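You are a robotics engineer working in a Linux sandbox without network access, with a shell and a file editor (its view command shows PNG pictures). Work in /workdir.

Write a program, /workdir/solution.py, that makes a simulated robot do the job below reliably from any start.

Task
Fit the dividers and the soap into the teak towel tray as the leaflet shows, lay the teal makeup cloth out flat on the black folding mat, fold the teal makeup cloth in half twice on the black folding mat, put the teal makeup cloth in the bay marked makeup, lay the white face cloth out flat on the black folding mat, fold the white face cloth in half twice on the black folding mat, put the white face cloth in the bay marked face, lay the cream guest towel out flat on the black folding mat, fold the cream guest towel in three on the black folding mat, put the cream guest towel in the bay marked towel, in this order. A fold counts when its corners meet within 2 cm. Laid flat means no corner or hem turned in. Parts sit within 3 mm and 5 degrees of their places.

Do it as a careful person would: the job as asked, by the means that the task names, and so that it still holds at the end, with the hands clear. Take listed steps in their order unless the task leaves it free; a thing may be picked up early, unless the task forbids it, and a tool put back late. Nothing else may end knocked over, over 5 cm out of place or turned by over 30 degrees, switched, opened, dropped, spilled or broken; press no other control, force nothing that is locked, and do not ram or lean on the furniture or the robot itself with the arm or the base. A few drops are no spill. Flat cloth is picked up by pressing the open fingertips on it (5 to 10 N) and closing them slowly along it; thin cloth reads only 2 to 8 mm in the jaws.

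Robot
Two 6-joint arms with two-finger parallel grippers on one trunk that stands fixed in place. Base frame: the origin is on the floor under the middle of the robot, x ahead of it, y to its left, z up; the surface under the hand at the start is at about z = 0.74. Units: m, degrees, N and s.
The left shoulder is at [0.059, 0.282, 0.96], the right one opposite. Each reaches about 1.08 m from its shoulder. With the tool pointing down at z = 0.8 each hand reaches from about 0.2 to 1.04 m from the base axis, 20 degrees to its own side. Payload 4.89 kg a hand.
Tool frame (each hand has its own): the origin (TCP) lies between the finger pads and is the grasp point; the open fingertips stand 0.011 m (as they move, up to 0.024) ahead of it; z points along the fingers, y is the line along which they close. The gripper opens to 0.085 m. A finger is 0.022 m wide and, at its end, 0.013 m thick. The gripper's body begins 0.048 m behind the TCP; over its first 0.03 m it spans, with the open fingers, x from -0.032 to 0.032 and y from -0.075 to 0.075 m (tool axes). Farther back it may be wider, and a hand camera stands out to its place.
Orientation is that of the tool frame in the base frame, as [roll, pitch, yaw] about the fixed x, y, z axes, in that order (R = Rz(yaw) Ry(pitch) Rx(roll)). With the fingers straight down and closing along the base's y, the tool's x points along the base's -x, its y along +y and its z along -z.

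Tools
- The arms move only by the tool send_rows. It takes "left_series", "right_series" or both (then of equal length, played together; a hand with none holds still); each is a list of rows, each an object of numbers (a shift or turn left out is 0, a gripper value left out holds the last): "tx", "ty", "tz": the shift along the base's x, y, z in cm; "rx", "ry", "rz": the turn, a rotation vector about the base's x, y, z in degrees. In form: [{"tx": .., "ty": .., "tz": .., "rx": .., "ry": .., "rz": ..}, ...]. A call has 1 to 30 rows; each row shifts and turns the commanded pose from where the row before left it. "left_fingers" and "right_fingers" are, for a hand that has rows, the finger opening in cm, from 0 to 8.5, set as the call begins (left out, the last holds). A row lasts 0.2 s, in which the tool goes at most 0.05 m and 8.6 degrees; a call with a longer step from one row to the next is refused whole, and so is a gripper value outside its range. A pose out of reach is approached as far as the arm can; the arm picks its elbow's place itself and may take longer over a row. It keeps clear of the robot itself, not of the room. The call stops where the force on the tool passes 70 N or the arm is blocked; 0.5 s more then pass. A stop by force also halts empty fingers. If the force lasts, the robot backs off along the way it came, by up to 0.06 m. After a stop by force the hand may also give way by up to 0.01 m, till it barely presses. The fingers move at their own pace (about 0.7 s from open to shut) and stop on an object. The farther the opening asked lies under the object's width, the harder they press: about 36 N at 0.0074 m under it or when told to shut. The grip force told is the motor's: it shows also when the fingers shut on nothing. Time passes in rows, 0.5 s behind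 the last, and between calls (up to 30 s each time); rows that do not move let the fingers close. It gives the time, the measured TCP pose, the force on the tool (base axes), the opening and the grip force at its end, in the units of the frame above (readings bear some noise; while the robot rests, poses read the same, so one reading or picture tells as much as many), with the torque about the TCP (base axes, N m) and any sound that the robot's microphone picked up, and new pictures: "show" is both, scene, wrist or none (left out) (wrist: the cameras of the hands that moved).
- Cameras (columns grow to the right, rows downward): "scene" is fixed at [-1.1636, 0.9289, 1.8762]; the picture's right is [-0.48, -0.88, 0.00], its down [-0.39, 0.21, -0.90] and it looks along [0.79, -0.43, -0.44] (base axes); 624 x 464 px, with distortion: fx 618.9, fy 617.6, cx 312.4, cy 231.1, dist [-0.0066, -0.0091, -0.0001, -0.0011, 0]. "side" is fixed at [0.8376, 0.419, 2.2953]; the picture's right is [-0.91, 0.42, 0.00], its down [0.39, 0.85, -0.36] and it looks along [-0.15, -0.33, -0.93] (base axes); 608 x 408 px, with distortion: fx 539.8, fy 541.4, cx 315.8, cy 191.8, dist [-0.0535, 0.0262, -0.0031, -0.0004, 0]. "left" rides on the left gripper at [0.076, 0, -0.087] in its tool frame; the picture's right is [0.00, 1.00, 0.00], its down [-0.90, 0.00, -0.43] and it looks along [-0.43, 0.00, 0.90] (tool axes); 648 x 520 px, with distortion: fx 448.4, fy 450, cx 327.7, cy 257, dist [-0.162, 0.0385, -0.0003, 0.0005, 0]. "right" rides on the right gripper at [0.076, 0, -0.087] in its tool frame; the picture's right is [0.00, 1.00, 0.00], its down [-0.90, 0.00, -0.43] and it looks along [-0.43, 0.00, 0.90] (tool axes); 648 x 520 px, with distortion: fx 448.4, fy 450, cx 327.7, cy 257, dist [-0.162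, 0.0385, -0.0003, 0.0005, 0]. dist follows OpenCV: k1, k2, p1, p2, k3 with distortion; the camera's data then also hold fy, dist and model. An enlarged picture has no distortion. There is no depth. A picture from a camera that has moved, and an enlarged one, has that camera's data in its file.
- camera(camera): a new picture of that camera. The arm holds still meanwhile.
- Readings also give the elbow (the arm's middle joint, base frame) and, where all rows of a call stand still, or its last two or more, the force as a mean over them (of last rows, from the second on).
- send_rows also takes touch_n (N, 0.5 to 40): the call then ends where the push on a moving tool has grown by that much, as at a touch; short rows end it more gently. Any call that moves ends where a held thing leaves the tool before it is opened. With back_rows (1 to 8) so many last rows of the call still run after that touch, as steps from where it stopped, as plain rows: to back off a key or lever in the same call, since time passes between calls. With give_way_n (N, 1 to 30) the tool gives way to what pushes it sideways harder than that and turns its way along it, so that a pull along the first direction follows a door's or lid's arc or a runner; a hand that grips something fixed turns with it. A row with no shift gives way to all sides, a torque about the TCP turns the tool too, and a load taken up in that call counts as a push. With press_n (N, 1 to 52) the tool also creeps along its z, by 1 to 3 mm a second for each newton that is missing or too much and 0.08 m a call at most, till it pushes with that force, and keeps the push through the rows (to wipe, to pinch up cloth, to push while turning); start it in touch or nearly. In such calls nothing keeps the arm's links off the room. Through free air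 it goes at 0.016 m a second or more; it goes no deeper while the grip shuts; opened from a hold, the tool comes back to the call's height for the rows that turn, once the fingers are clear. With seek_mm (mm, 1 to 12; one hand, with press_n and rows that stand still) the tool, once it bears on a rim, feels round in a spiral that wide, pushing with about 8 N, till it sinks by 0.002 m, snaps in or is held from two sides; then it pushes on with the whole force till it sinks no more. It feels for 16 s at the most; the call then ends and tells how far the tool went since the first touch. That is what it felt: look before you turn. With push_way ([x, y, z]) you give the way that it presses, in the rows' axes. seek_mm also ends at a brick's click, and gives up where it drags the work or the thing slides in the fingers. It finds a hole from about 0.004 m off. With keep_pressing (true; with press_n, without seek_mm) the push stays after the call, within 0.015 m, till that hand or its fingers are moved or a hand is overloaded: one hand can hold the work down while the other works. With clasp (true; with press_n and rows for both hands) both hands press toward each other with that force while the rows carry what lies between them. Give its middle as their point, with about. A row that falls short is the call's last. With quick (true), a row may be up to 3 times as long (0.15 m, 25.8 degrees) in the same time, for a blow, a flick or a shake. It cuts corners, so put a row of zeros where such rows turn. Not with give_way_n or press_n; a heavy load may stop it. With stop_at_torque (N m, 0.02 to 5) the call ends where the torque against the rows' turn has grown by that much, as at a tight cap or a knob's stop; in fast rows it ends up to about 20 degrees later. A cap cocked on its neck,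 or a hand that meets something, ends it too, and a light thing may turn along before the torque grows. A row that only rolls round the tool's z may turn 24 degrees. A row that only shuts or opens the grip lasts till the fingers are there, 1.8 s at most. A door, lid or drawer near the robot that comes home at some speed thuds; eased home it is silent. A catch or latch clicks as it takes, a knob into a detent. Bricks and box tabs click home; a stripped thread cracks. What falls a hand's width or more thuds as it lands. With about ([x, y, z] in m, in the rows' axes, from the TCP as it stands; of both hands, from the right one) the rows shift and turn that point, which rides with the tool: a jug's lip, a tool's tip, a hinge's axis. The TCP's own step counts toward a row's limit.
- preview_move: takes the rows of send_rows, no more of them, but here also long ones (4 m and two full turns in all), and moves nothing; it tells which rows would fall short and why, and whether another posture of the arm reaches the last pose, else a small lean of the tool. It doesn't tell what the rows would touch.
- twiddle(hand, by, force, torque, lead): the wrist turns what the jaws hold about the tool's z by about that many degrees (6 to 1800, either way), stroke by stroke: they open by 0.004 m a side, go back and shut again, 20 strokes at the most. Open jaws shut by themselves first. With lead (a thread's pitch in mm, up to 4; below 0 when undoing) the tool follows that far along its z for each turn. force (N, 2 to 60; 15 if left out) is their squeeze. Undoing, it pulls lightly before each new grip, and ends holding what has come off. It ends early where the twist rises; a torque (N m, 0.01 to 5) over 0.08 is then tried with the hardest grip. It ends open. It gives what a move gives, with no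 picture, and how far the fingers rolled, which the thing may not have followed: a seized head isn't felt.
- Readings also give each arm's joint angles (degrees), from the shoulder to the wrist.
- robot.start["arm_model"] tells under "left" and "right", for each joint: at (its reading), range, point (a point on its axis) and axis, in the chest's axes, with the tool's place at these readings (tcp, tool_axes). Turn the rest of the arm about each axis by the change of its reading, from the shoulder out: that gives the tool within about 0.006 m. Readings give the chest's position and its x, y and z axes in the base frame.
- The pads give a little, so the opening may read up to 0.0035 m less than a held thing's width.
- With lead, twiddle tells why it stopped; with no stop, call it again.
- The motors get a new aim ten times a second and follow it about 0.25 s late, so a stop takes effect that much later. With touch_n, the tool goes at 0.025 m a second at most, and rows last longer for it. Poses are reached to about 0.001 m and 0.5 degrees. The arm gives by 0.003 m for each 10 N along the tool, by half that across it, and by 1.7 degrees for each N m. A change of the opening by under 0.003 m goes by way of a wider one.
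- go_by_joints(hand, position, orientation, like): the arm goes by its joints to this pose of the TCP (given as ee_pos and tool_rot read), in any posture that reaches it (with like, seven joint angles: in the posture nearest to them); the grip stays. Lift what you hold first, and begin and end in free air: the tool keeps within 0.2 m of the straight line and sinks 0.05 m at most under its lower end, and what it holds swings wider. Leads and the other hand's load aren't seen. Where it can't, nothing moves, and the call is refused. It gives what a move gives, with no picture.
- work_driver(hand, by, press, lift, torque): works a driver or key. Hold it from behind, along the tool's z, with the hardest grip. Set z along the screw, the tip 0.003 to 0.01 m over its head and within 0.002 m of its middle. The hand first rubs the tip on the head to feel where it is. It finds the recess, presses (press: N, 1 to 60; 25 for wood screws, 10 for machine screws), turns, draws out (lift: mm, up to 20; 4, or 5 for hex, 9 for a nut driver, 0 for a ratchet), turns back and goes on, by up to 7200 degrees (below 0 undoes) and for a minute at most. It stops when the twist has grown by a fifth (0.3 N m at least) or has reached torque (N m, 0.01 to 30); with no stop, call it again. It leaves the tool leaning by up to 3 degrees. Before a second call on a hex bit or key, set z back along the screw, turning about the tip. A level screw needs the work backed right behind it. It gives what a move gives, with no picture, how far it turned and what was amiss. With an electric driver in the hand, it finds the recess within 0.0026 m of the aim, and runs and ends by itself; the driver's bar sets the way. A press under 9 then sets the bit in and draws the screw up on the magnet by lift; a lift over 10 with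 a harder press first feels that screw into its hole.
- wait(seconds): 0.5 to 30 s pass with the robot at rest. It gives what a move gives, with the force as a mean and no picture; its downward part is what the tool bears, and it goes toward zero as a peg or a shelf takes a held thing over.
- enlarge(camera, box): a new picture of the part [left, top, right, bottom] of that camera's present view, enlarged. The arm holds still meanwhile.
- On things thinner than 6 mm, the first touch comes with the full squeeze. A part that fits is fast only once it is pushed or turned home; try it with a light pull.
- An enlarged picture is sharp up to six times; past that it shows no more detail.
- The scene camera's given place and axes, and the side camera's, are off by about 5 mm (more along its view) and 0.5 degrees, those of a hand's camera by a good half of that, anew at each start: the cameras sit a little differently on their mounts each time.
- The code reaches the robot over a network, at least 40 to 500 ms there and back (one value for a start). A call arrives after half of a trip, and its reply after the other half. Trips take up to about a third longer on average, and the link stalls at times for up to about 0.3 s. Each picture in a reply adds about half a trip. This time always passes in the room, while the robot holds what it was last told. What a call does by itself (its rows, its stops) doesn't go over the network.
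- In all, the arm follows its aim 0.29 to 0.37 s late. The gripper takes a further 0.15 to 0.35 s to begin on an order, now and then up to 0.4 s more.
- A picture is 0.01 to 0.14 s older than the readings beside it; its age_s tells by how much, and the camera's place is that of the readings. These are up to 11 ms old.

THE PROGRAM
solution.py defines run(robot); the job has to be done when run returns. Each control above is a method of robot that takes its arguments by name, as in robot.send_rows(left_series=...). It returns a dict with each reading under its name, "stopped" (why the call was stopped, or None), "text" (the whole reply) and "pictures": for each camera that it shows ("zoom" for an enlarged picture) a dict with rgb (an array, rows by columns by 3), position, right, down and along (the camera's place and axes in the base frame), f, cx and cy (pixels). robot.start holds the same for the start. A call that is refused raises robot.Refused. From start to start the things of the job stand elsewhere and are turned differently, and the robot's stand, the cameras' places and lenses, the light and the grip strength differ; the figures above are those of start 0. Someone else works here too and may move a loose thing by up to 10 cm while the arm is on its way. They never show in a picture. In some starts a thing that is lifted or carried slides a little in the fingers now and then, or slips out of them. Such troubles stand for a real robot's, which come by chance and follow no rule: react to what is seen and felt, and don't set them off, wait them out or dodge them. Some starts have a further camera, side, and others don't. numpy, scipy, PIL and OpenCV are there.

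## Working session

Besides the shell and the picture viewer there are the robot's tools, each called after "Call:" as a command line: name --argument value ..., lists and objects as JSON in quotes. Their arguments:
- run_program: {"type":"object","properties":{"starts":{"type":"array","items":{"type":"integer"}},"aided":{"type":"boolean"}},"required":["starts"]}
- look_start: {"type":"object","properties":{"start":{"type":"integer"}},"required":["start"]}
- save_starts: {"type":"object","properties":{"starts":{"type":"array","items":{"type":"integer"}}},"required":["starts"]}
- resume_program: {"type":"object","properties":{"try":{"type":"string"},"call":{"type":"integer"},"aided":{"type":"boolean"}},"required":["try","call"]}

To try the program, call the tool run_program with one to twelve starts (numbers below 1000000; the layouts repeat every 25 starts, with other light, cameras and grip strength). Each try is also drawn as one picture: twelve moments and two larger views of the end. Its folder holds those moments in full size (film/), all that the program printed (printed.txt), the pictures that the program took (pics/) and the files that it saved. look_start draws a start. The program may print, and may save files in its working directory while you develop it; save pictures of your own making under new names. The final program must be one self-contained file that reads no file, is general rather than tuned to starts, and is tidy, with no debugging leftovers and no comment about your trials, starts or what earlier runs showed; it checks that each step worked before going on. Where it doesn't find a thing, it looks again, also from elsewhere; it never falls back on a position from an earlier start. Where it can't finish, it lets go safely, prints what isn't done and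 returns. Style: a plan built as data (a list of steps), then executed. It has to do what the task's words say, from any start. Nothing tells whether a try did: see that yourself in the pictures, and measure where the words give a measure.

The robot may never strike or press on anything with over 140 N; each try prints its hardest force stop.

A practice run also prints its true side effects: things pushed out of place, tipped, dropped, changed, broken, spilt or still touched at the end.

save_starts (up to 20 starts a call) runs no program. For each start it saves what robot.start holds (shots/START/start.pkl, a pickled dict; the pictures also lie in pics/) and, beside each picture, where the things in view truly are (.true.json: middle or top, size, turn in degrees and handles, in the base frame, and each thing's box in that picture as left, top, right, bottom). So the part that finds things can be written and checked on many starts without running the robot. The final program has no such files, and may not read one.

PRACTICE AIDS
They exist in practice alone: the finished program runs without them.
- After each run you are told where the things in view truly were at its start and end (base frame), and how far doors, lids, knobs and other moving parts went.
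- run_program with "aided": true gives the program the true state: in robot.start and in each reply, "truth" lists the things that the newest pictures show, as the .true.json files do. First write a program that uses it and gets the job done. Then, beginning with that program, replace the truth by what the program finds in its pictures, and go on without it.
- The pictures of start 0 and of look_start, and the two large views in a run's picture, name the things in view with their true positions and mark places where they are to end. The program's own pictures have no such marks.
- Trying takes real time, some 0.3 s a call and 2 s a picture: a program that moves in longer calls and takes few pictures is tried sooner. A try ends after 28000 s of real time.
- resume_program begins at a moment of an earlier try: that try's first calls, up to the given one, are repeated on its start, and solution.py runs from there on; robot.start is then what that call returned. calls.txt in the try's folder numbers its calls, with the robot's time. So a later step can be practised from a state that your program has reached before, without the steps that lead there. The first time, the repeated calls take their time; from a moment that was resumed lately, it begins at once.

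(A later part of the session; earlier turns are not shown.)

```bash
cd /workdir; sed -n 1,420p dev/p5_cloth.py
```

```text
# ---------------------------------------------------------------- cloths

X, Y = np.eye(2)
PRESS = 7                                    # push of the open fingertips on cloth (N)
BEYOND = 0.004                               # how far outside a hem the outer fingertip comes down
SHUT = 0.011                                 # the opening at which a scoop has gathered its fold
HELD = 0.0013                                # the jaws read less than this when they are empty
FOLD_SCOOP = 0.054                           # the opening that takes up two layers
STOW_SCOOP = 0.058                           # the opening that takes up a folded cloth
FOLD_BRUSH = 0.011
FOLD_SKEW = 0.0025
V = {}
MOST_EASE = 0.004                            # the most by which creases may blur the outline of a flat cloth

# A cloth's colour test, its size flat and folded, and the middle and half sizes of its bay in the tray's axes.
Cloth = namedtuple("Cloth", "name colour size folded bay bay_half")
TEAL = Cloth("teal makeup cloth", is_teal, (0.25, 0.25), (0.125, 0.125), (0.091, 0.076), (0.088, 0.079))
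WHITE = Cloth("white face cloth", is_white, (0.25, 0.25), (0.125, 0.125), (-0.091, 0.076), (0.088, 0.079))
CREAM = Cloth("cream guest towel", is_cream, (0.25, 0.325), (0.247, 0.108), (0.031, -0.082), (0.148, 0.073))


class Hem:
    """A stretch of outline that two hands could take, with the cloth to its left.

    full is the length of the cloth's side if the stretch runs from corner to corner.
    A hem without a worth is just a line between two outlying points."""

    def __init__(self, start, end, worth, full=None, blunt=(0, 0)):
        self.start, self.end, self.worth, self.full, self.blunt = start, end, worth, full, blunt
        self.length = np.linalg.norm(end - start)
        self.along = unit(end - start)
        self.inward = across(self.along)


def hems_of(blob, cloth):
    """Whole sides between two corners and straight runs from a square corner, the likeliest true hems first."""
    corners, hems = corners_of(blob), []
    for a, b in itertools.permutations(corners, 2):
        length = np.linalg.norm(b.point - a.point)
        full = min((side for side in cloth.size if side > length - 0.012), default=np.inf)
        if length < 0.85 * full or max(a.squareness, b.squareness) < 0.3 or max(a.angle, b.angle) > 135:
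            continue
        depth = (stretch_of(blob.outline, a.index, b.index) - a.point) @ across(unit(b.point - a.point))
        if depth.min() > -0.013 and depth.max() < 0.035:
            worth = 0.22 + 0.14 * (a.squareness + b.squareness) - 4 * abs(full - 0.004 - length) - 3 * np.abs(depth).mean()
            hems.append(Hem(a.point, b.point, worth, full, (a.blunt, b.blunt)))
    for c in corners:
        for step in (1, -1) if c.squareness > 0.25 else ():
            points = np.roll(blob.outline, -c.index, 0)[::step][int(2000 * c.blunt):int(1000 * max(cloth.size)) - 20] - c.point
            bent = (n for n in range(30, len(points), 3) if np.abs(points[:n] @ across(unit(points[n]))).max() > 0.008)
            end = points[next(bent, len(points)) - 12]
            if np.linalg.norm(end) > 0.09:
                worth = (0.04 + min(np.linalg.norm(end), 0.2)) * np.sqrt(c.squareness)
                hems.append(Hem(*(c.point, c.point + end)[::step], worth, None, (c.blunt, 0)[::step]))
    return sorted(hems, key=lambda hem: -hem.worth)


class Sheet:
    """A patch taken as four-cornered: its axes are those nearest to the base's x and y.

    blunt tells how far the outline stays short of each corner, tips how pointed it is there, dents how far each side bends."""

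    def __init__(self, blob):
        self.blob, outline = blob, blob.outline
        frame = blob.rectangle()
        turn = wrap(heading(frame[1] - frame[0]), 90)
        marks = [np.argmax(outline @ way(turn + 45 + 90 * k)) for k in range(4)]
        edges = [stretch_of(outline, a, b) for a, b in zip(marks, np.roll(marks, -1))]
        self.corners = outline[marks]
        self.dents = np.zeros(4)
        if min(map(len, edges)) > 50:
            lines = [Line(edge, 0.15) for edge in edges]
            self.corners = np.array([lines[k - 1].meet(lines[k]) for k in range(4)])
            self.dents = np.array([Line(edge[25:-25]).bend if len(edge) > 60 else 0 for edge in edges])
        gaps = spatial.distance.cdist(self.corners, outline)
        self.blunt = gaps.min(1)
        self.tips = ndimage.minimum_filter1d(blob.angles(9), 29, mode="wrap")[gaps.argmin(1)]
        self.turned = (self.tips > 133) & (self.blunt > 0.004) | (self.blunt > 0.0105)
        far_left, near_left, near_right, far_right = self.corners
        self.middle = self.corners.mean(0)
        spans = np.array([far_left + far_right - near_left - near_right, far_left + near_left - far_right - near_right]) / 2
        self.size = np.linalg.norm(spans, axis=1)
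        self.x, self.y = map(unit, spans)
        self.sides = np.linalg.norm(np.roll(self.corners, -1, 0) - self.corners, axis=1)
        self.diagonals = np.linalg.norm(self.corners[:2] - self.corners[2:], axis=1)

    def measures(self, size, slack):
        return (np.abs(self.sides - np.tile(size, 2)) < np.resize(slack, 4)).all()

    def is_spread(self, cloth, slack):
        return self.measures(np.subtract(cloth.size, 0.004), slack) and np.ptp(self.diagonals) < 1.5 * slack

    def is_flat(self, cloth, ease):
        return (self.is_spread(cloth, 0.009 + ease) and self.blob.area > (0.935 - 3 * ease) * np.prod(cloth.size)
                and self.blunt.max() < 0.013 and self.dents.max() < 0.011 + ease)


def overshoot(halved, folded):
    """How far the upper layers of a second fold reach past the lower ones, on the left and on the right.

    The outline shows it where they are too long, the place of the crease where they are too short."""
    near = halved.corners[[1, 2]]
    beyond = (near - folded.corners[[1, 2]]) @ halved.x
    spare = (halved.corners[[0, 3]] + near - 2 * folded.corners[[0, 3]]) @ halved.x
    return np.where(beyond > 0.006, beyond, np.minimum(beyond, spare))


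def scoop_depth(opening):
    """How far inside the cloth's edge a scoop ends."""
    return opening - BEYOND - SHUT / 2


def station(middle, z, angle, lean=(0, 0), slack=0.003):
    """Where two hands hold a line of cloth: its middle, height and way, their lean and how slack they leave it."""
    return np.array([*middle, z, angle, *lean, slack])


class Hold:
    """Two hands on one line of cloth; angle is the way from the right hand to the left."""

    def __init__(self, middle, span, angle, twists):
        self.middle, self.span, self.angle, self.twists = middle, span, angle, twists

    def poses(self, at):
        half = way(at[3]) * (self.span - at[6]) / 2
        return {h: pose(at[:2] + SIDE[h] * half, at[2], at[3] + self.twists[h], at[4:6]) for h in HANDS}

    def leg(self, a, b, first, splits=2):
        """Both hands' poses on the way from the first ones, at station a, to station b; None if there is no way."""
        last = paired(self.poses(b))
        if last:
            halfway = {h: (first[h] + last[h]) / 2 for h in HANDS}
            if arm_gap(halfway) > 0.008 and all(in_reach(h, halfway[h], 0.813) for h in HANDS):
                return [last]
            before = splits and self.leg(a, (a + b) / 2, first, splits - 1)
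            after = before and self.leg((a + b) / 2, b, before[-1], splits - 1)
            return before + after if after else None

    def route(self, stations):
        """The poses at the grip, then the leg to each station; None if the arms can't pass through them all."""
        stations = [station(self.middle, MAT, self.angle, slack=0), *stations]
        both = self.poses(stations[0])
        route = [[paired(both, {h: way(q[3]) for h, q in both.items()}, 0.06)]]
        for a, b in zip(stations, stations[1:]):
            leg = route[-1][-1] and self.leg(a, b, route[-1][-1])
            if not leg:
                return None
            route.append(leg)
        return route


def best_route(a, b, stations_for):
    """The least strained way for two hands to take the points a and b and pass through the hold's stations.

    The jaws close across the line between the points."""
    found = []
    for right, left in ((a, b), (b, a)):
        angle = wrap(heading(left - right) - 90) + 90
        for inward in ((0, 0), (180, 0), (0, 180)) if -20 < angle < 200 else ():
            hold = Hold((a + b) / 2, np.linalg.norm(b - a), angle, {"right": -inward[0], "left": inward[1] - 180})
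            route = hold.route(stations_for(hold))
            if route:
                strain = sum(np.linalg.norm(q[4:]) for q in route[0][0].values()) + abs(angle - 90) / 2 + 0.05 * sum(inward)
                found.append((strain, hold, route))
                break
    if not found:
        raise Trouble("the two hands can't take the cloth there")
    return min(found, key=lambda option: option[0])[1:]


def tracks(legs):
    return {h: [both[h] for leg in legs for both in leg] for h in HANDS}


class ClothWork:
    """Lays cloths flat, folds them and puts them in their bays."""

    def __init__(self, arms, eyes, trays):
        self.arms, self.eyes, self.trays = arms, eyes, trays
        self.places, self.stowed, self.holding = {}, [], []
        self.last_move = self.led = None
        self.turned = []
        self.dice = np.random.default_rng(0)

    @property
    def mat(self):
        return self.eyes.mat

    @property
    def tray(self):
        return self.trays.tray

    @property
    def better_hand(self):
        return "right" if self.mat[1] < 0.03 else "left"

    def lane(self, right, left):
        """A point on the mat within those limits of its middle, towards where both arms reach well."""
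        return self.mat + Y * np.clip(0.4 * (0.03 - self.mat[1]), -right, left)

    def on_mat(self, sheet):
        return (np.abs(sheet.corners - self.mat) < MAT_HALF + 0.008).all()

    # -- looking

    def patch(self, chart, cloth):
        """The largest patch of the cloth's colour, leaving out the leaflet, the soap and the cloths in their bays."""
        tray = self.tray
        x, y = np.moveaxis(chart.xy - self.mat, -1, 0)
        room = chart.box(tray.middle, TRAY_HALF + 0.03, tray.yaw) & ~is_tray(chart)
        for middle, half in [(SOAP.seat, POCKET_HALF)] + [(other.bay, other.bay_half) for other in self.stowed]:
            room &= ~chart.box(tray.at(*middle), half, tray.yaw)
        room |= (x > -0.19) & (y > np.where(x < 0.33, -0.21, -0.1))
        blob = next(iter(chart.blobs(cloth.colour(chart) & room, 0.005)), None)
        draw(chart, blob, cloth)
        return blob

    def look(self, cloth, distance=0.5):
        """The cloth's patch, sought where it was left and then all over the table."""
        areas = [self.mat + offset for offset in ((0.08, 0.33), (0.22, 0.08), (0, 0), (0, 0.5), (0.25, 0.45), (0.04, -0.33))]
        target = self.places[cloth] if cloth in self.places else areas.pop(0)
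        for _ in range(10):
            view = self.eyes.view("left" if target[1] > -0.02 else "right", target, distance)
            blob = self.patch(Chart(view, target, (0.24, 0.36), MAT + 0.002), cloth)
            if blob and blob.whole:
                self.places[cloth] = blob.middle
                return blob
            if not blob and not areas:
                break
            target, distance = blob.middle if blob else areas.pop(0), 0.6
        raise Trouble(f"the {cloth.name} is not in sight")

    def seen_flat(self, cloth):
        sheet = Sheet(self.look(cloth))
        if not (self.on_mat(sheet) and sheet.is_flat(cloth, MOST_EASE + 0.002)):
            raise Undone("it no longer lies flat on the mat")
        return sheet

    def seen_halved(self, cloth):
        sheet = Sheet(self.look(cloth, 0.36))
        note("ONCE", 1000 * sheet.sides, 1000 * sheet.diagonals, 1000 * sheet.dents, 1000 * sheet.blunt, sheet.blob.deepest_edge(sheet.corners), 1000 * (sheet.middle - self.mat))
        if not sheet.measures((0.246, 0.123), (0.014, 0.009)):
            raise Undone(f"folded once, its sides are {millimetres(sheet.sides)}")
        return sheet

    def seen_folded(self, cloth):
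        sheet = Sheet(self.look(cloth, 0.24 + 0.5 * cloth.folded[0]))
        offset = sheet.blob.deepest_edge(sheet.corners)
        note("FOLDED", 1000 * sheet.sides, 1000 * sheet.diagonals, 1000 * sheet.dents, 1000 * sheet.blunt, offset, 1000 * (sheet.middle - self.mat))
        snap("inspect", cloth, sheet.middle)
        if not sheet.measures(cloth.folded, 0.013) or offset > 0.02:
            raise Undone(f"folded, its sides are {millimetres(sheet.sides)} and its layers {millimetres([offset])} apart")
        return sheet

    # -- taking hold and letting go

    def clears_tray(self, q):
        knuckles = [q[:2] + s * 0.055 * way(q[3] + 90) - 0.05 * np.radians(q[4:]) for s in (1, -1)]
        return min(self.tray.distance(p) for p in knuckles) > 0.025

    def pinch(self, grips, opening, toward=np.zeros(2), tilt=0.0, scoop=0, least=HELD):
        """Presses the open fingertips on the cloth and shuts them, so that the hands end in those poses.

        In a scoop, made in so many steps, the inner fingertip stays where it is and the outer one gathers up
        every layer of an edge. toward tells which side the cloth is on."""
        arms, hands = self.arms, list(grips)
        inward = {h: way(q[3] + 90) * np.sign(way(q[3] + 90) @ toward) for h, q in grips.items()}
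        grips = {h: q + pose(-inward[h] * bool(scoop) * (opening - SHUT) / 2, edge_drop(q), 0, tilt * inward[h])
                 for h, q in grips.items()}
        goals = {h: self.eyes.parked(h, *grips.values()) for h in HANDS}
        goals.update({h: shifted(q, z=0.06) for h, q in grips.items()})
        arms.travel(goals, fingers={h: opening for h in grips})
        for _ in range(2):
            arms.go({h: shifted(q, z=0.005) for h, q in grips.items()}, speed=0.1)
            arms.stay(grips, 4, press_n=PRESS)
            widths = np.linspace(opening, SHUT, scoop + 1)
            for before, width in zip(widths, widths[1:]):
                with contextlib.suppress(Slipped):
                    arms.go({h: shifted(arms.aim[h], inward[h] * (before - width) / 2) for h in grips}, speed=0.012,
                            press_n=PRESS, fingers={h: width for h in grips})
                if any(arms.width(h) > width + 0.012 and arms.grip(h) > 10 for h in grips):
                    raise Trouble("a fingertip is caught")
            with contextlib.suppress(Slipped):
                arms.stay(grips, 4, press_n=PRESS, fingers={h: 0 for h in grips})
            note("closed", [(h, arms.width(h), arms.reading[h + "_grasp_force"]) for h in grips])
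            if max(map(arms.width, grips)) > 0.028:
                raise Trouble("the fingers did not shut on the cloth")
            weak = [h for h in grips if arms.grip(h) < 18]
            if weak:
                arms.go({h: shifted(arms.aim[h], z=0.005) for h in weak},
                        fingers={h: max(0.0032, arms.width(h) + 0.0005) for h in weak})
                arms.stay(weak, fingers={h: 0 for h in weak})
            note("pinched", opening, [(h, arms.width(h), arms.reading[h + "_grasp_force"], round(np.linalg.norm(q[4:]))) for h, q in grips.items()])
            grips = {h: shifted(q, 0.005 * inward[h]) for h, q in grips.items() if arms.width(h) < least}
            if not grips:
                self.holding = hands
                return
            opening += 0.01
            arms.go({h: shifted(q, z=0.025) for h, q in grips.items()}, fingers={h: opening for h in grips}, rest=2)
        raise Trouble("the pinch is empty")

    def release(self, opening):
        """Opens the hands that hold cloth, and tells which they are."""
        hands, self.holding = self.holding, []
        self.arms.stay(hands, fingers={h: opening for h in hands})
        return hands

    def rise(self, hands):
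        self.arms.go({h: leaned(h, shifted(self.arms.aim[h], z=0.07)) for h in hands})

    def brush_out(self, forward, height, opening=0.05):
        """Lets go of a hem and strokes it forward with the rear fingertips, so that it unrolls."""
        low = {h: np.r_[q[:2], MAT + height + edge_drop(q) - drawn_back(opening), q[3:]] for h, q in self.arms.aim.items()}
        hands = self.release(opening)
        self.arms.go({h: [low[h], leaned(h, shifted(low[h], (opening + 0.015) * forward))] for h in hands}, speed=0.06)
        self.rise(hands)

    def lay_crease(self, route, forward):
        """Pinches up a crease, takes it along a route of four legs and draws the fingers off it."""
        arms = self.arms
        self.pinch(route[0][0], 0.042)
        arms.go(tracks(route[1:3]), speed=0.11, rest=2)
        arms.go(tracks(route[3:]), speed=0.1)
        self.release(0.02)
        arms.go({h: [leaned(h, shifted(q, 0.022 * forward, 0.014)), leaned(h, shifted(q, 0.025 * forward, 0.05))]
                 for h, q in arms.aim.items()}, speed=0.1)
        arms.go(route[2][-1])

    def recover(self):
        """After a trouble: lowers onto the mat any cloth that hangs from the hands, and clears them away."""
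        held, self.holding = {h: self.arms.aim[h] for h in self.holding}, []
        if held and min(q[2] for q in held.values()) > TRAY_RIM + 0.02:
            shift = self.mat - np.mean([q[:2] for q in held.values()], 0)
            stops = [{h: leaned(h, pose(q[:2] + shift, z or q[2], q[3])) for h, q in held.items()} for z in (None, MAT + 0.04)]
            if len(held) == 2:
                stops = [paired(both) for both in stops]
            if all(stops):
                with contextlib.suppress(Trouble):
                    self.arms.go({h: [stop[h] for stop in stops] for h in held}, speed=0.12)
        self.arms.clear_away()

    # -- laying flat

    def fetch(self, cloth, blob):
        """Lifts the cloth out of the tray and trails it onto the mat."""
        hand, length = "right", np.linalg.norm(cloth.size)
        point = max(blob.chart.xy[blob.depths() > 0.012][::41], key=lambda p: min(self.trays.wall_gap(p), 0.05)
                    + 0.1 * np.linalg.norm(p - blob.middle) + 0.005 * self.dice.random())
        q = pose(point, TRAY_FLOOR + 0.06, self.tray.yaw + 90)
        self.pinch({hand: shifted(leaned(hand, q, way(q[3])), z=-0.055)}, 0.045)
        stops = [(point, TRAY_RIM + 0.8 * length), (self.mat - 0.13 * Y, TRAY_RIM + 0.8 * length), (self.mat + 0.1 * Y, MAT + 0.02)]
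        self.arms.go({hand: [leaned(hand, pose(xy, z, q[3])) for xy, z in stops]}, speed=0.16)
        self.rise(self.release(0.035))

    def drag_out(self, cloth, blob):
        """Hangs the cloth from one outlying point and trails it onto the mat, which leaves a corner at its tail."""
        arms, hand, length = self.arms, "left", np.linalg.norm(cloth.size)
        along = way(np.clip(72 + heading(self.mat), 65, 100))

        def worth(tip):
            point, _, angle = tip
            return (np.linalg.norm(point - blob.middle) - 0.001 * abs(angle - 85) + 0.04 * self.dice.random()
                    - 3 * max(0, np.linalg.norm(point - shoulder(hand)[:2]) - 0.92) - (self.tray.distance(point) < 0.06)
                    - 0.5 * (self.last_move == "drag") * (point - blob.middle) @ along)

        point, inward, _ = max(tips_of(blob), key=worth)
        note("drag_out", point)
        q = pose(point + 0.036 * inward, MAT + 0.07, wrap(heading(inward) + 30, 180) - 30)
        self.pinch({hand: shifted(leaned(hand, q, way(q[3])), z=-0.07)}, 0.05, least=0.0016)
        q = arms.aim[hand]
        start = self.lane(0.0, 0.03) - (0.01, 0) - 0.165 * along
        end = start + along * (length - 0.04)
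        yaw = np.clip(wrap(heading(-along) + q[3] - heading(inward) + 30) - 30, -150, 120)
        arms.go({hand: [leaned(hand, pose(q[:2] - (0.04, 0), TABLE + length * 0.8, q[3])),
                        leaned(hand, pose(start, MAT + length, yaw)),
                        leaned(hand, pose(end - 0.06 * along, MAT + 0.04, yaw)),
                        leaned(hand, pose(end, MAT + 0.012, yaw))]})
        self.rise(self.release(0.035))

    def plan_spread(self, cloth, blob, hem, lengthwise, flip):
        """How to hang the cloth from two points of a hem and trail it onto the mat.

        It is trailed along the mat's length or across it, and with flip it lands with its other face up."""
        drop = sum(cloth.size) - hem.full if hem.full else 0.9 * np.linalg.norm(cloth.size)
        spare = 0 if lengthwise else MAT_HALF[1] - (hem.full or hem.length) / 2 - 0.018
        lane = self.lane(min(spare, 0.03 * bool(hem.full)), min(spare, 0.07))
        turn = 0 if hem.full else np.clip(1.1 * heading(self.mat), -25, 25)
        laid = drop if lengthwise else min(drop, 0.29)

        def stations(hold):
            sense = np.sign(way(hold.angle - 90) @ hem.inward) * (1 if flip else -1)
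            angle = 90 + (90 * sense if lengthwise else turn)
            hold.forward = f = way(angle - 90) * sense
            end = lane + f * (laid / 2 - 0.04)
            start = end - f * min(drop + 0.02, 0.31)
            hold.stations = [station(hold.middle + 0.3 * drop * hem.inward, MAT + 0.7 * drop, hold.angle, slack=0.008),
                             station((hold.middle + start) / 2, MAT + drop + 0.03, (hold.angle + angle) / 2, slack=0.008),
                             station(start, MAT + drop + 0.01, angle), station(end - 0.05 * f, MAT + 0.05, angle),
                             station(end, MAT + (0.01 if hem.full else 0.028), angle)]
            return hold.stations

        opening = 0.034 if hem.worth else 0.044
        insets = [max(np.clip(0.1 * (hem.full or hem.length), 0.013, 0.024), 1.4 * blunt + 0.012) for blunt in hem.blunt]
        insets = [V.get("inset", i) if any(np.linalg.norm(end - p) < 0.025 for p in self.turned) else i for i, end in zip(insets, (hem.start, hem.end))]
        ends = [hem.start + insets[0] * hem.along, hem.end - insets[1] * hem.along]
        if hem.worth:
            ends = [blob.exit(p + 0.02 * hem.inward, -hem.inward) + (opening / 2 - BEYOND) * hem.inward for p in ends]
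        hold, route = best_route(*ends, stations)
        if not all(map(self.clears_tray, route[0][0].values())):
            raise Trouble("the hem lies too near the tray")
        return hold, route, opening

    def spread(self, hem, hold, route, opening):
        """Carries out such a plan. A hem that lies short of its length is drawn taut on the way."""
        arms = self.arms
        note("spread", hem.start, hem.end, round(hem.length, 3), hem.full, round(hold.angle), hold.twists, hold.forward, [len(leg) for leg in route])
        self.pinch(route[0][0], opening, hem.inward, 1.5 * bool(hem.worth))
        give = hem.full - 0.006 - hem.length if hem.full else 0 if hem.worth else 0.08
```

```bash
cd /workdir; sed -n 420,680p dev/p5_cloth.py; cat dev/p6_plan.py
```

```text
        give = hem.full - 0.006 - hem.length if hem.full else 0 if hem.worth else 0.08
        slack = int(give > 0.012)
        if slack:
            arms.go(tracks(route[1:2]))
            apart = {h: shifted(q, SIDE[h] * way(hold.angle) * (give + 0.008) / 2) for h, q in route[1][-1].items()}
            if all(in_reach(h, q) for h, q in apart.items()):
                taut = arms.go(apart, speed=0.015, touch_n=2.5)
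                hold.span = np.linalg.norm((arms.aim["left"] - arms.aim["right"])[:2]) - 0.004 * taut
                note("stretched", taut, hold.span, give)
                route = hold.route(hold.stations) or route
        arms.go(tracks(route[1 + slack:4]), rest=3)
        arms.go(tracks(route[4:]), speed=0.16)
        self.led = hold.forward
        if hem.full:
            self.brush_out(hold.forward, 0.0075)
        else:
            self.rise(self.release(0.05))

    def mend_corner(self, sheet, corner, under):
        arms, hand = self.arms, "left" if corner[1] > 0 else "right"
        inward = unit(sheet.middle - corner)

        def at(depth, height):
            q = leaned(hand, pose(corner + depth * inward, MAT + 0.05, -45 * SIDE[hand]))
            return shifted(q, z=height + edge_drop(q) - 0.05)

        first = 0.014 if under else 0.038
        note("mend", under, corner, at(first, 0)[4:])
        arms.travel({hand: at(first, 0.05), OTHER[hand]: self.eyes.parked(OTHER[hand], corner)}, fingers={hand: 0})
        if under:
            arms.go({hand: at(first, 0.006)}, speed=0.1)
            arms.stay([hand], 3, press_n=5)
            q = arms.aim[hand]
            arms.go({hand: [shifted(q, 0.024 * inward), shifted(q, 0.0245 * inward), shifted(q, -0.003 * inward)]}, speed=0.03, press_n=5, rest=4)
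        else:
            arms.go({hand: at(first, 0.0045)}, speed=0.1)
            arms.go({hand: at(0.003, 0.0045)}, speed=0.04)
            arms.stay([hand], 10, press_n=7)
        self.rise([hand])

    def spreads(self, cloth, blob):
        """The hems worth taking, each with a way to trail it, the most promising first."""
        options = []
        for hem in hems_of(blob, cloth):
            worth = hem.worth + 0.04 * self.dice.random() + 0.08 * ((hem.full or 0) > cloth.size[0])
            worth += 0.15 * sum(min(np.linalg.norm(end - p) for end in (hem.start, hem.end)) < 0.025 for p in self.turned)
            if self.led is not None:
                worth += -0.35 * (hem.inward @ self.led < -0.7) + 0.04 * (bool(hem.full) and hem.inward @ self.led > 0.7)
            if worth > 0.11:
                turns = (True, False) if hem.full and hem.full < cloth.size[1] else (False,)
                options += [(worth - 0.08 * k - 0.06 * (not flip), hem, lengthwise, flip)
                            for k, lengthwise in enumerate(turns) for flip in (True, False)]
        options = [option[1:] for option in sorted(options, key=lambda option: -option[0])[:12]]
        far = max(itertools.combinations([point + 0.01 * inward for point, inward, _ in tips_of(blob)], 2),
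                  key=lambda pair: np.linalg.norm(pair[0] - pair[1]) + 0.03 * self.dice.random(), default=None)
        if far and np.linalg.norm(far[0] - far[1]) > 0.2 and self.last_move != "stretch":
            options.append((Hem(*far, None), False, True))
        return options

    def unfold(self, cloth, blob, afresh):
        """One move that should leave the cloth flatter; returns its kind."""
        if self.tray.distance(blob.middle) < 0.01:
            self.fetch(cloth, blob)
            return "fetch"
        for hem, lengthwise, flip in () if afresh else self.spreads(cloth, blob):
            try:
                plan = self.plan_spread(cloth, blob, hem, lengthwise, flip)
            except Trouble:
                note("no route", hem.start, hem.end, lengthwise, flip)
                continue
            note("plan", lengthwise, flip)
            self.spread(hem, *plan)
            return "whole" if hem.full else "part" if hem.worth else "stretch"
        self.led = None
        self.drag_out(cloth, blob)
        return "drag"

    def lay_flat(self, cloth):
        """Looks and unfolds in turn until the outline is the flat cloth's. Where that stalls it begins afresh."""
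        self.last_move = self.led = None
        best, stalls, ease, failures, mends, gestures = 0.0, 0, 0.0, 0, 0, []
        for move in range(30):
            self.arms.check_time()
            blob = self.look(cloth)
            sheet, spread = Sheet(blob), blob.area / np.prod(cloth.size)
            note("STATE", self.last_move, round(spread, 3), 1000 * sheet.sides, 1000 * sheet.diagonals, 1000 * sheet.dents, 1000 * sheet.blunt, 1000 * (sheet.middle - self.mat), sheet.tips)
            flat = self.on_mat(sheet) and sheet.is_flat(cloth, ease)
            if flat and (not sheet.turned.any() or mends >= 7):
                return (f"{move} moves, sides {millimetres(sheet.sides)}, "
                        f"corners rounded by {millimetres(sheet.blunt)}, {100 * spread:.0f} % of its area")
            self.turned = []
            if sheet.is_spread(cloth, 0.016):
                ease = min(ease + 0.001, MOST_EASE)
                small = sheet.turned & (sheet.blunt < 0.014)
                self.turned = sheet.corners[small]
                mends += bool(small.any())
                if self.last_move != "mend":
                    gestures = [True, False] if self.dice.random() < 0.5 else [False, True]
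                    V["inset"] = [0.011, 0.024][self.dice.integers(2)]
                    gestures = gestures * int(self.dice.random() < 0.7)
                    target = np.argmax(small * sheet.tips)
                if gestures and small[target]:
                    snap("corner", sheet, target)
                    with contextlib.suppress(Trouble):
                        self.mend_corner(sheet, sheet.corners[target], gestures.pop())
                    snap("corner", sheet, target)
                    self.last_move = "mend"
                    snap(None, "mend")
                    continue
                note("TURNED", small, V["inset"])
            if spread > best + 0.04 or spread > 0.8 or self.last_move == "drag":
                best, stalls = spread, 0
            try:
                self.last_move = self.unfold(cloth, blob, stalls >= 4 or np.linalg.norm(blob.middle - self.mat) > 0.23)
                self.places[cloth] = self.mat
                stalls, failures = stalls + 1, 0
                snap(None, self.last_move)
            except Trouble as trouble:
                print(f"   {trouble}")
                snap(None, "fail")
                stalls, failures = stalls + 0.5, failures + 1
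                self.recover()
                if failures >= 10:
                    raise Hopeless(f"the {cloth.name} can't be lifted")
        raise Trouble("it won't lie flat")

    # -- folding

    def fold_in_half(self, cloth):
        """Lifts the middle line with both hands, lets the halves hang and lays them down together."""
        sheet = self.seen_flat(cloth)
        f, half = -SIDE[self.better_hand] * Y, sheet.size[1] / 2
        goal = self.lane(0.03, 0.06) - 0.004 * X
        end = goal + f * (half / 2 - 0.015)

        def stations(hold):
            angle = hold.angle + wrap(-hold.angle, 180)
            return [station(hold.middle, MAT + half + 0.02, hold.angle),
                    station(end - f * (half + 0.01), MAT + half + 0.015, angle),
                    station(end - 0.04 * f, MAT + 0.035, angle, -25 * f), station(end, MAT + 0.014, angle, -35 * f)]

        reach = sheet.x * (sheet.size[0] / 2 - 0.022) + FOLD_SKEW * f
        self.lay_crease(best_route(sheet.middle + reach, sheet.middle - reach, stations)[1], f)
        self.places[cloth] = goal
        snap(None, "fold1")
        return f"sides {millimetres(self.seen_halved(cloth).sides)}"

    def fold_again(self, cloth):
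        """Scoops up both layers of the far end and lays them on the near end."""
        sheet, hand = self.seen_halved(cloth), self.better_hand
        f, depth, yaw = -sheet.x, scoop_depth(FOLD_SCOOP), heading(sheet.x) - 90 * SIDE[hand]
        far, near = (np.mean([sheet.blob.exit(sheet.middle + s * 0.048 * sheet.y, d) for s in (1, -1)], 0) for d in (-f, f))
        start, end = far + depth * f, near - depth * f
        rise = 0.45 * np.linalg.norm(end - start)
        arc = [leaned(hand, pose(start + t * (end - start), MAT + z, yaw), way(yaw))
               for t, z in ((0, 0), (0.15, 0.72 * rise), (0.48, 1.05 * rise), (0.8, 0.72 * rise), (1, 0.016))]
        note("again", [q[3:] for q in arc])
        self.pinch({hand: arc[0]}, FOLD_SCOOP, f, 2.5, 3)
        self.arms.go({hand: arc[1:]}, speed=0.1)
        self.brush_out(f, FOLD_BRUSH)
        self.places[cloth] = (sheet.middle + near) / 2
        snap(None, "fold2")
        for slides in range(3):
            folded = Sheet(self.look(cloth, 0.3))
            over = overshoot(sheet, folded)
            note("OVER", slides, 1000 * over, 1000 * folded.sides, 1000 * (folded.middle - self.mat))
            if slides == 2 or not 0.008 < np.abs(over).max() < 0.055 or not folded.measures(cloth.folded, 0.03):
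                break
            self.slide_top(folded, over)
            snap(None, "slid")
        self.seen_folded(cloth)
        if np.abs(over).max() > 0.014:
            snap("reject", over)
        return f"ends {millimetres(over)} apart, sides {millimetres(folded.sides)}"

    def slide_top(self, folded, over):
        """Rolls the second crease along, by sliding the upper layers under two fingertips."""
        arms, hand = self.arms, self.better_hand
        place = folded.middle + folded.x * (0.03 if over.mean() > 0 else -0.015)
        q = leaned(hand, pose(place, MAT + 0.05, heading(folded.x)), folded.x)
        arms.travel({hand: q}, fingers={hand: 0.06})
        arms.go({hand: shifted(q, z=edge_drop(q) - drawn_back(0.06) - 0.042)}, speed=0.1)
        arms.stay([hand], 4, press_n=3)
        turn = np.degrees((over[1] - over[0]) / folded.size[1])
        arms.go({hand: arms.aim[hand] + pose(over.mean() * folded.x, 0, turn)}, speed=0.02, rest=1, press_n=3)
        self.rise([hand])

    def fold_in_three(self, cloth):
        """Lifts the line a third of the way along and lays it on the other end, so that the towel lies in a Z."""
        sheet = self.seen_flat(cloth)
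        f, third = -SIDE[self.better_hand] * sheet.y, sheet.size[1] / 3
        line = sheet.middle - f * third / 2
        crease = line + f * third

        def stations(hold):
            return [station(line + f * third * 0.3, MAT + third * 0.7, hold.angle),
                    station(crease - f * 0.005, MAT + third - 0.008, hold.angle),
                    station(crease + f * (third - 0.015) * 0.7, MAT + third * 0.6, hold.angle),
                    station(crease + f * (third - 0.02), MAT + 0.018, hold.angle, -25 * f)]

        ends = [sheet.blob.exit(line, s * sheet.x) - 0.022 * s * sheet.x for s in (1, -1)]
        self.lay_crease(best_route(*ends, stations)[1], f)
        self.places[cloth] = crease + f * third / 2
        snap(None, "fold3")
        return f"sides {millimetres(self.seen_folded(cloth).sides)}"

    # -- putting away

    def stow(self, cloth):
        self.trays.find_tray()
        if self.tray.distance(self.places[cloth]) > 0:
            self.carry_to_bay(cloth)
        return self.check_bay(cloth)

    def carry_to_bay(self, cloth):
        """Scoops up one end of the folded cloth, carries it hanging and trails it into its bay."""
        arms, hand, depth = self.arms, "right", scoop_depth(STOW_SCOOP)
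        snap(None, "pick")
        sheet = self.seen_folded(cloth)
        length = sheet.size[0]
        near_room = sheet.middle[0] - length / 2 - (self.mat[0] - MAT_HALF[0])
        inward = sheet.x if cloth is CREAM and near_room > 0.012 else -sheet.x
        q = pose(sheet.blob.exit(sheet.middle, -inward) + depth * inward, MAT + 0.06, heading(sheet.x) + 90)
        self.pinch({hand: shifted(leaned(hand, q, way(q[3])), z=-0.06)}, STOW_SCOOP, inward, 3, 3, least=0.0028)
        f, yaw, hang = -np.sign(inward[0]) * way(self.tray.yaw), self.tray.yaw + 90, length - depth + 0.01
        bay, high = self.tray.at(*cloth.bay), TRAY_RIM + hang + 0.025
        tail = bay - f * length / 2
        over, end = tail + 0.05 * f, tail + hang * f
        stages = [(0.12, 0, [(q[:2] + 0.3 * hang * inward, MAT + 0.7 * hang, q[3]), (q[:2] + 0.5 * hang * inward, high, q[3])]),
                  (0.16, 2, [((q[:2] + over) / 2, high, yaw), (over, high, yaw)]),
                  (0.08, 0, [(over, TRAY_FLOOR + hang + 0.014, yaw), (tail + 0.008 * f, TRAY_FLOOR + hang + 0.004, yaw),
                             (end - 0.035 * f, TRAY_FLOOR + 0.037, yaw), (end, TRAY_FLOOR + 0.011, yaw)])]
        for speed, rest, stops in stages:
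            if arms.width(hand) < HELD:
                raise Undone("it slipped from the fingers")
            arms.go({hand: [leaned(hand, pose(*stop)) for stop in stops]}, speed=speed, rest=rest)
            self.places[cloth] = stops[-1][0]
        self.rise(self.release(0.034))
        snap(None, "bay")

    def check_bay(self, cloth):
        bay = self.tray.at(*cloth.bay)
        view = self.eyes.view("right", bay - (0.015, 0), 0.3 + 0.5 * cloth.folded[0], 0, TRAY_FLOOR)
        chart = Chart(view, bay, (0.24, 0.36), TRAY_FLOOR + 0.006)
        blob = self.patch(chart, cloth)
        snap("bay", bay, cloth)
        if not blob or (blob.mask & ~chart.box(bay, np.add(cloth.bay_half, 0.008), self.tray.yaw)).sum() > 100:
            raise Undone("it does not lie within its bay")
        sheet = Sheet(blob)
        offset = blob.deepest_edge(sheet.corners if cloth is CREAM else sheet.corners[1:3])
        note("BAY", 1000 * sheet.sides, 1000 * sheet.dents, 1000 * sheet.blunt, offset, 1000 * (sheet.middle - bay))
        if not sheet.measures(cloth.folded - 0.008 * X, (0.022, 0.016)) or offset > 0.02:
            raise Undone(f"in its bay, its sides are {millimetres(sheet.sides)} and its layers {millimetres([offset])} apart")
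        self.stowed.append(cloth)
        return f"sides {millimetres(sheet.sides)}"


# ---------------------------------------------------------------- the plan

TRIES = 6

# A step's action takes its things and returns what it measured of the result.
Step = namedtuple("Step", "what action things", defaults=[()])


def make_plan(eyes, trays, cloths):
    twice = [("in half", cloths.fold_in_half), ("in half again", cloths.fold_again)]
    in_three = [("in three", cloths.fold_in_three)]
    plan = [Step("find the mat and calibrate the hand cameras", eyes.calibrate)]
    plan += [Step(f"fit the {part.name}", trays.fit, (part,)) for part in (LONG, SHORT, SOAP)]
    for cloth, folds in ((TEAL, twice), (WHITE, twice), (CREAM, in_three)):
        plan += [Step(f"lay the {cloth.name} out flat", cloths.lay_flat, (cloth,)),
                 *(Step(f"fold the {cloth.name} {how}", fold, (cloth,)) for how, fold in folds),
                 Step(f"put the {cloth.name} in its bay", cloths.stow, (cloth,))]
    return plan + [Step("take the hands clear", eyes.park)]


def execute(plan, arms, recover):
    """Does the steps in their order and returns those that are left undone."""
    index, failures = 0, Counter()
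    while index < len(plan) and max(failures.values(), default=0) < TRIES:
        step = plan[index]
        try:
            arms.check_time()
            result = step.action(*step.things)
            print(f"{arms.reading['time_s']:.0f} s, done: {step.what}" + (f" ({result})" if result else ""))
            index += 1
        except Hopeless as reason:
            print(f"Stopping: {reason}")
            break
        except (Trouble, ValueError, IndexError) as trouble:
            print(f"{arms.reading['time_s']:.0f} s, failed: {step.what}: {trouble}")
            snap("failed", trouble)
            failures[index] += 1
            recover()
            if isinstance(trouble, Undone):
                index = [s.things for s in plan].index(step.things)
    return plan[index:]


def run(robot):
    arms = Arms(robot)
    eyes = Eyes(arms)
    trays = TrayWork(arms, eyes)
    cloths = ClothWork(arms, eyes, trays)
    snap("begin", arms, eyes, trays, cloths)
    left = execute(make_plan(eyes, trays, cloths), arms, cloths.recover)
    if left:
        cloths.recover()
        print("Not done: " + "; ".join(step.what for step in left))
```

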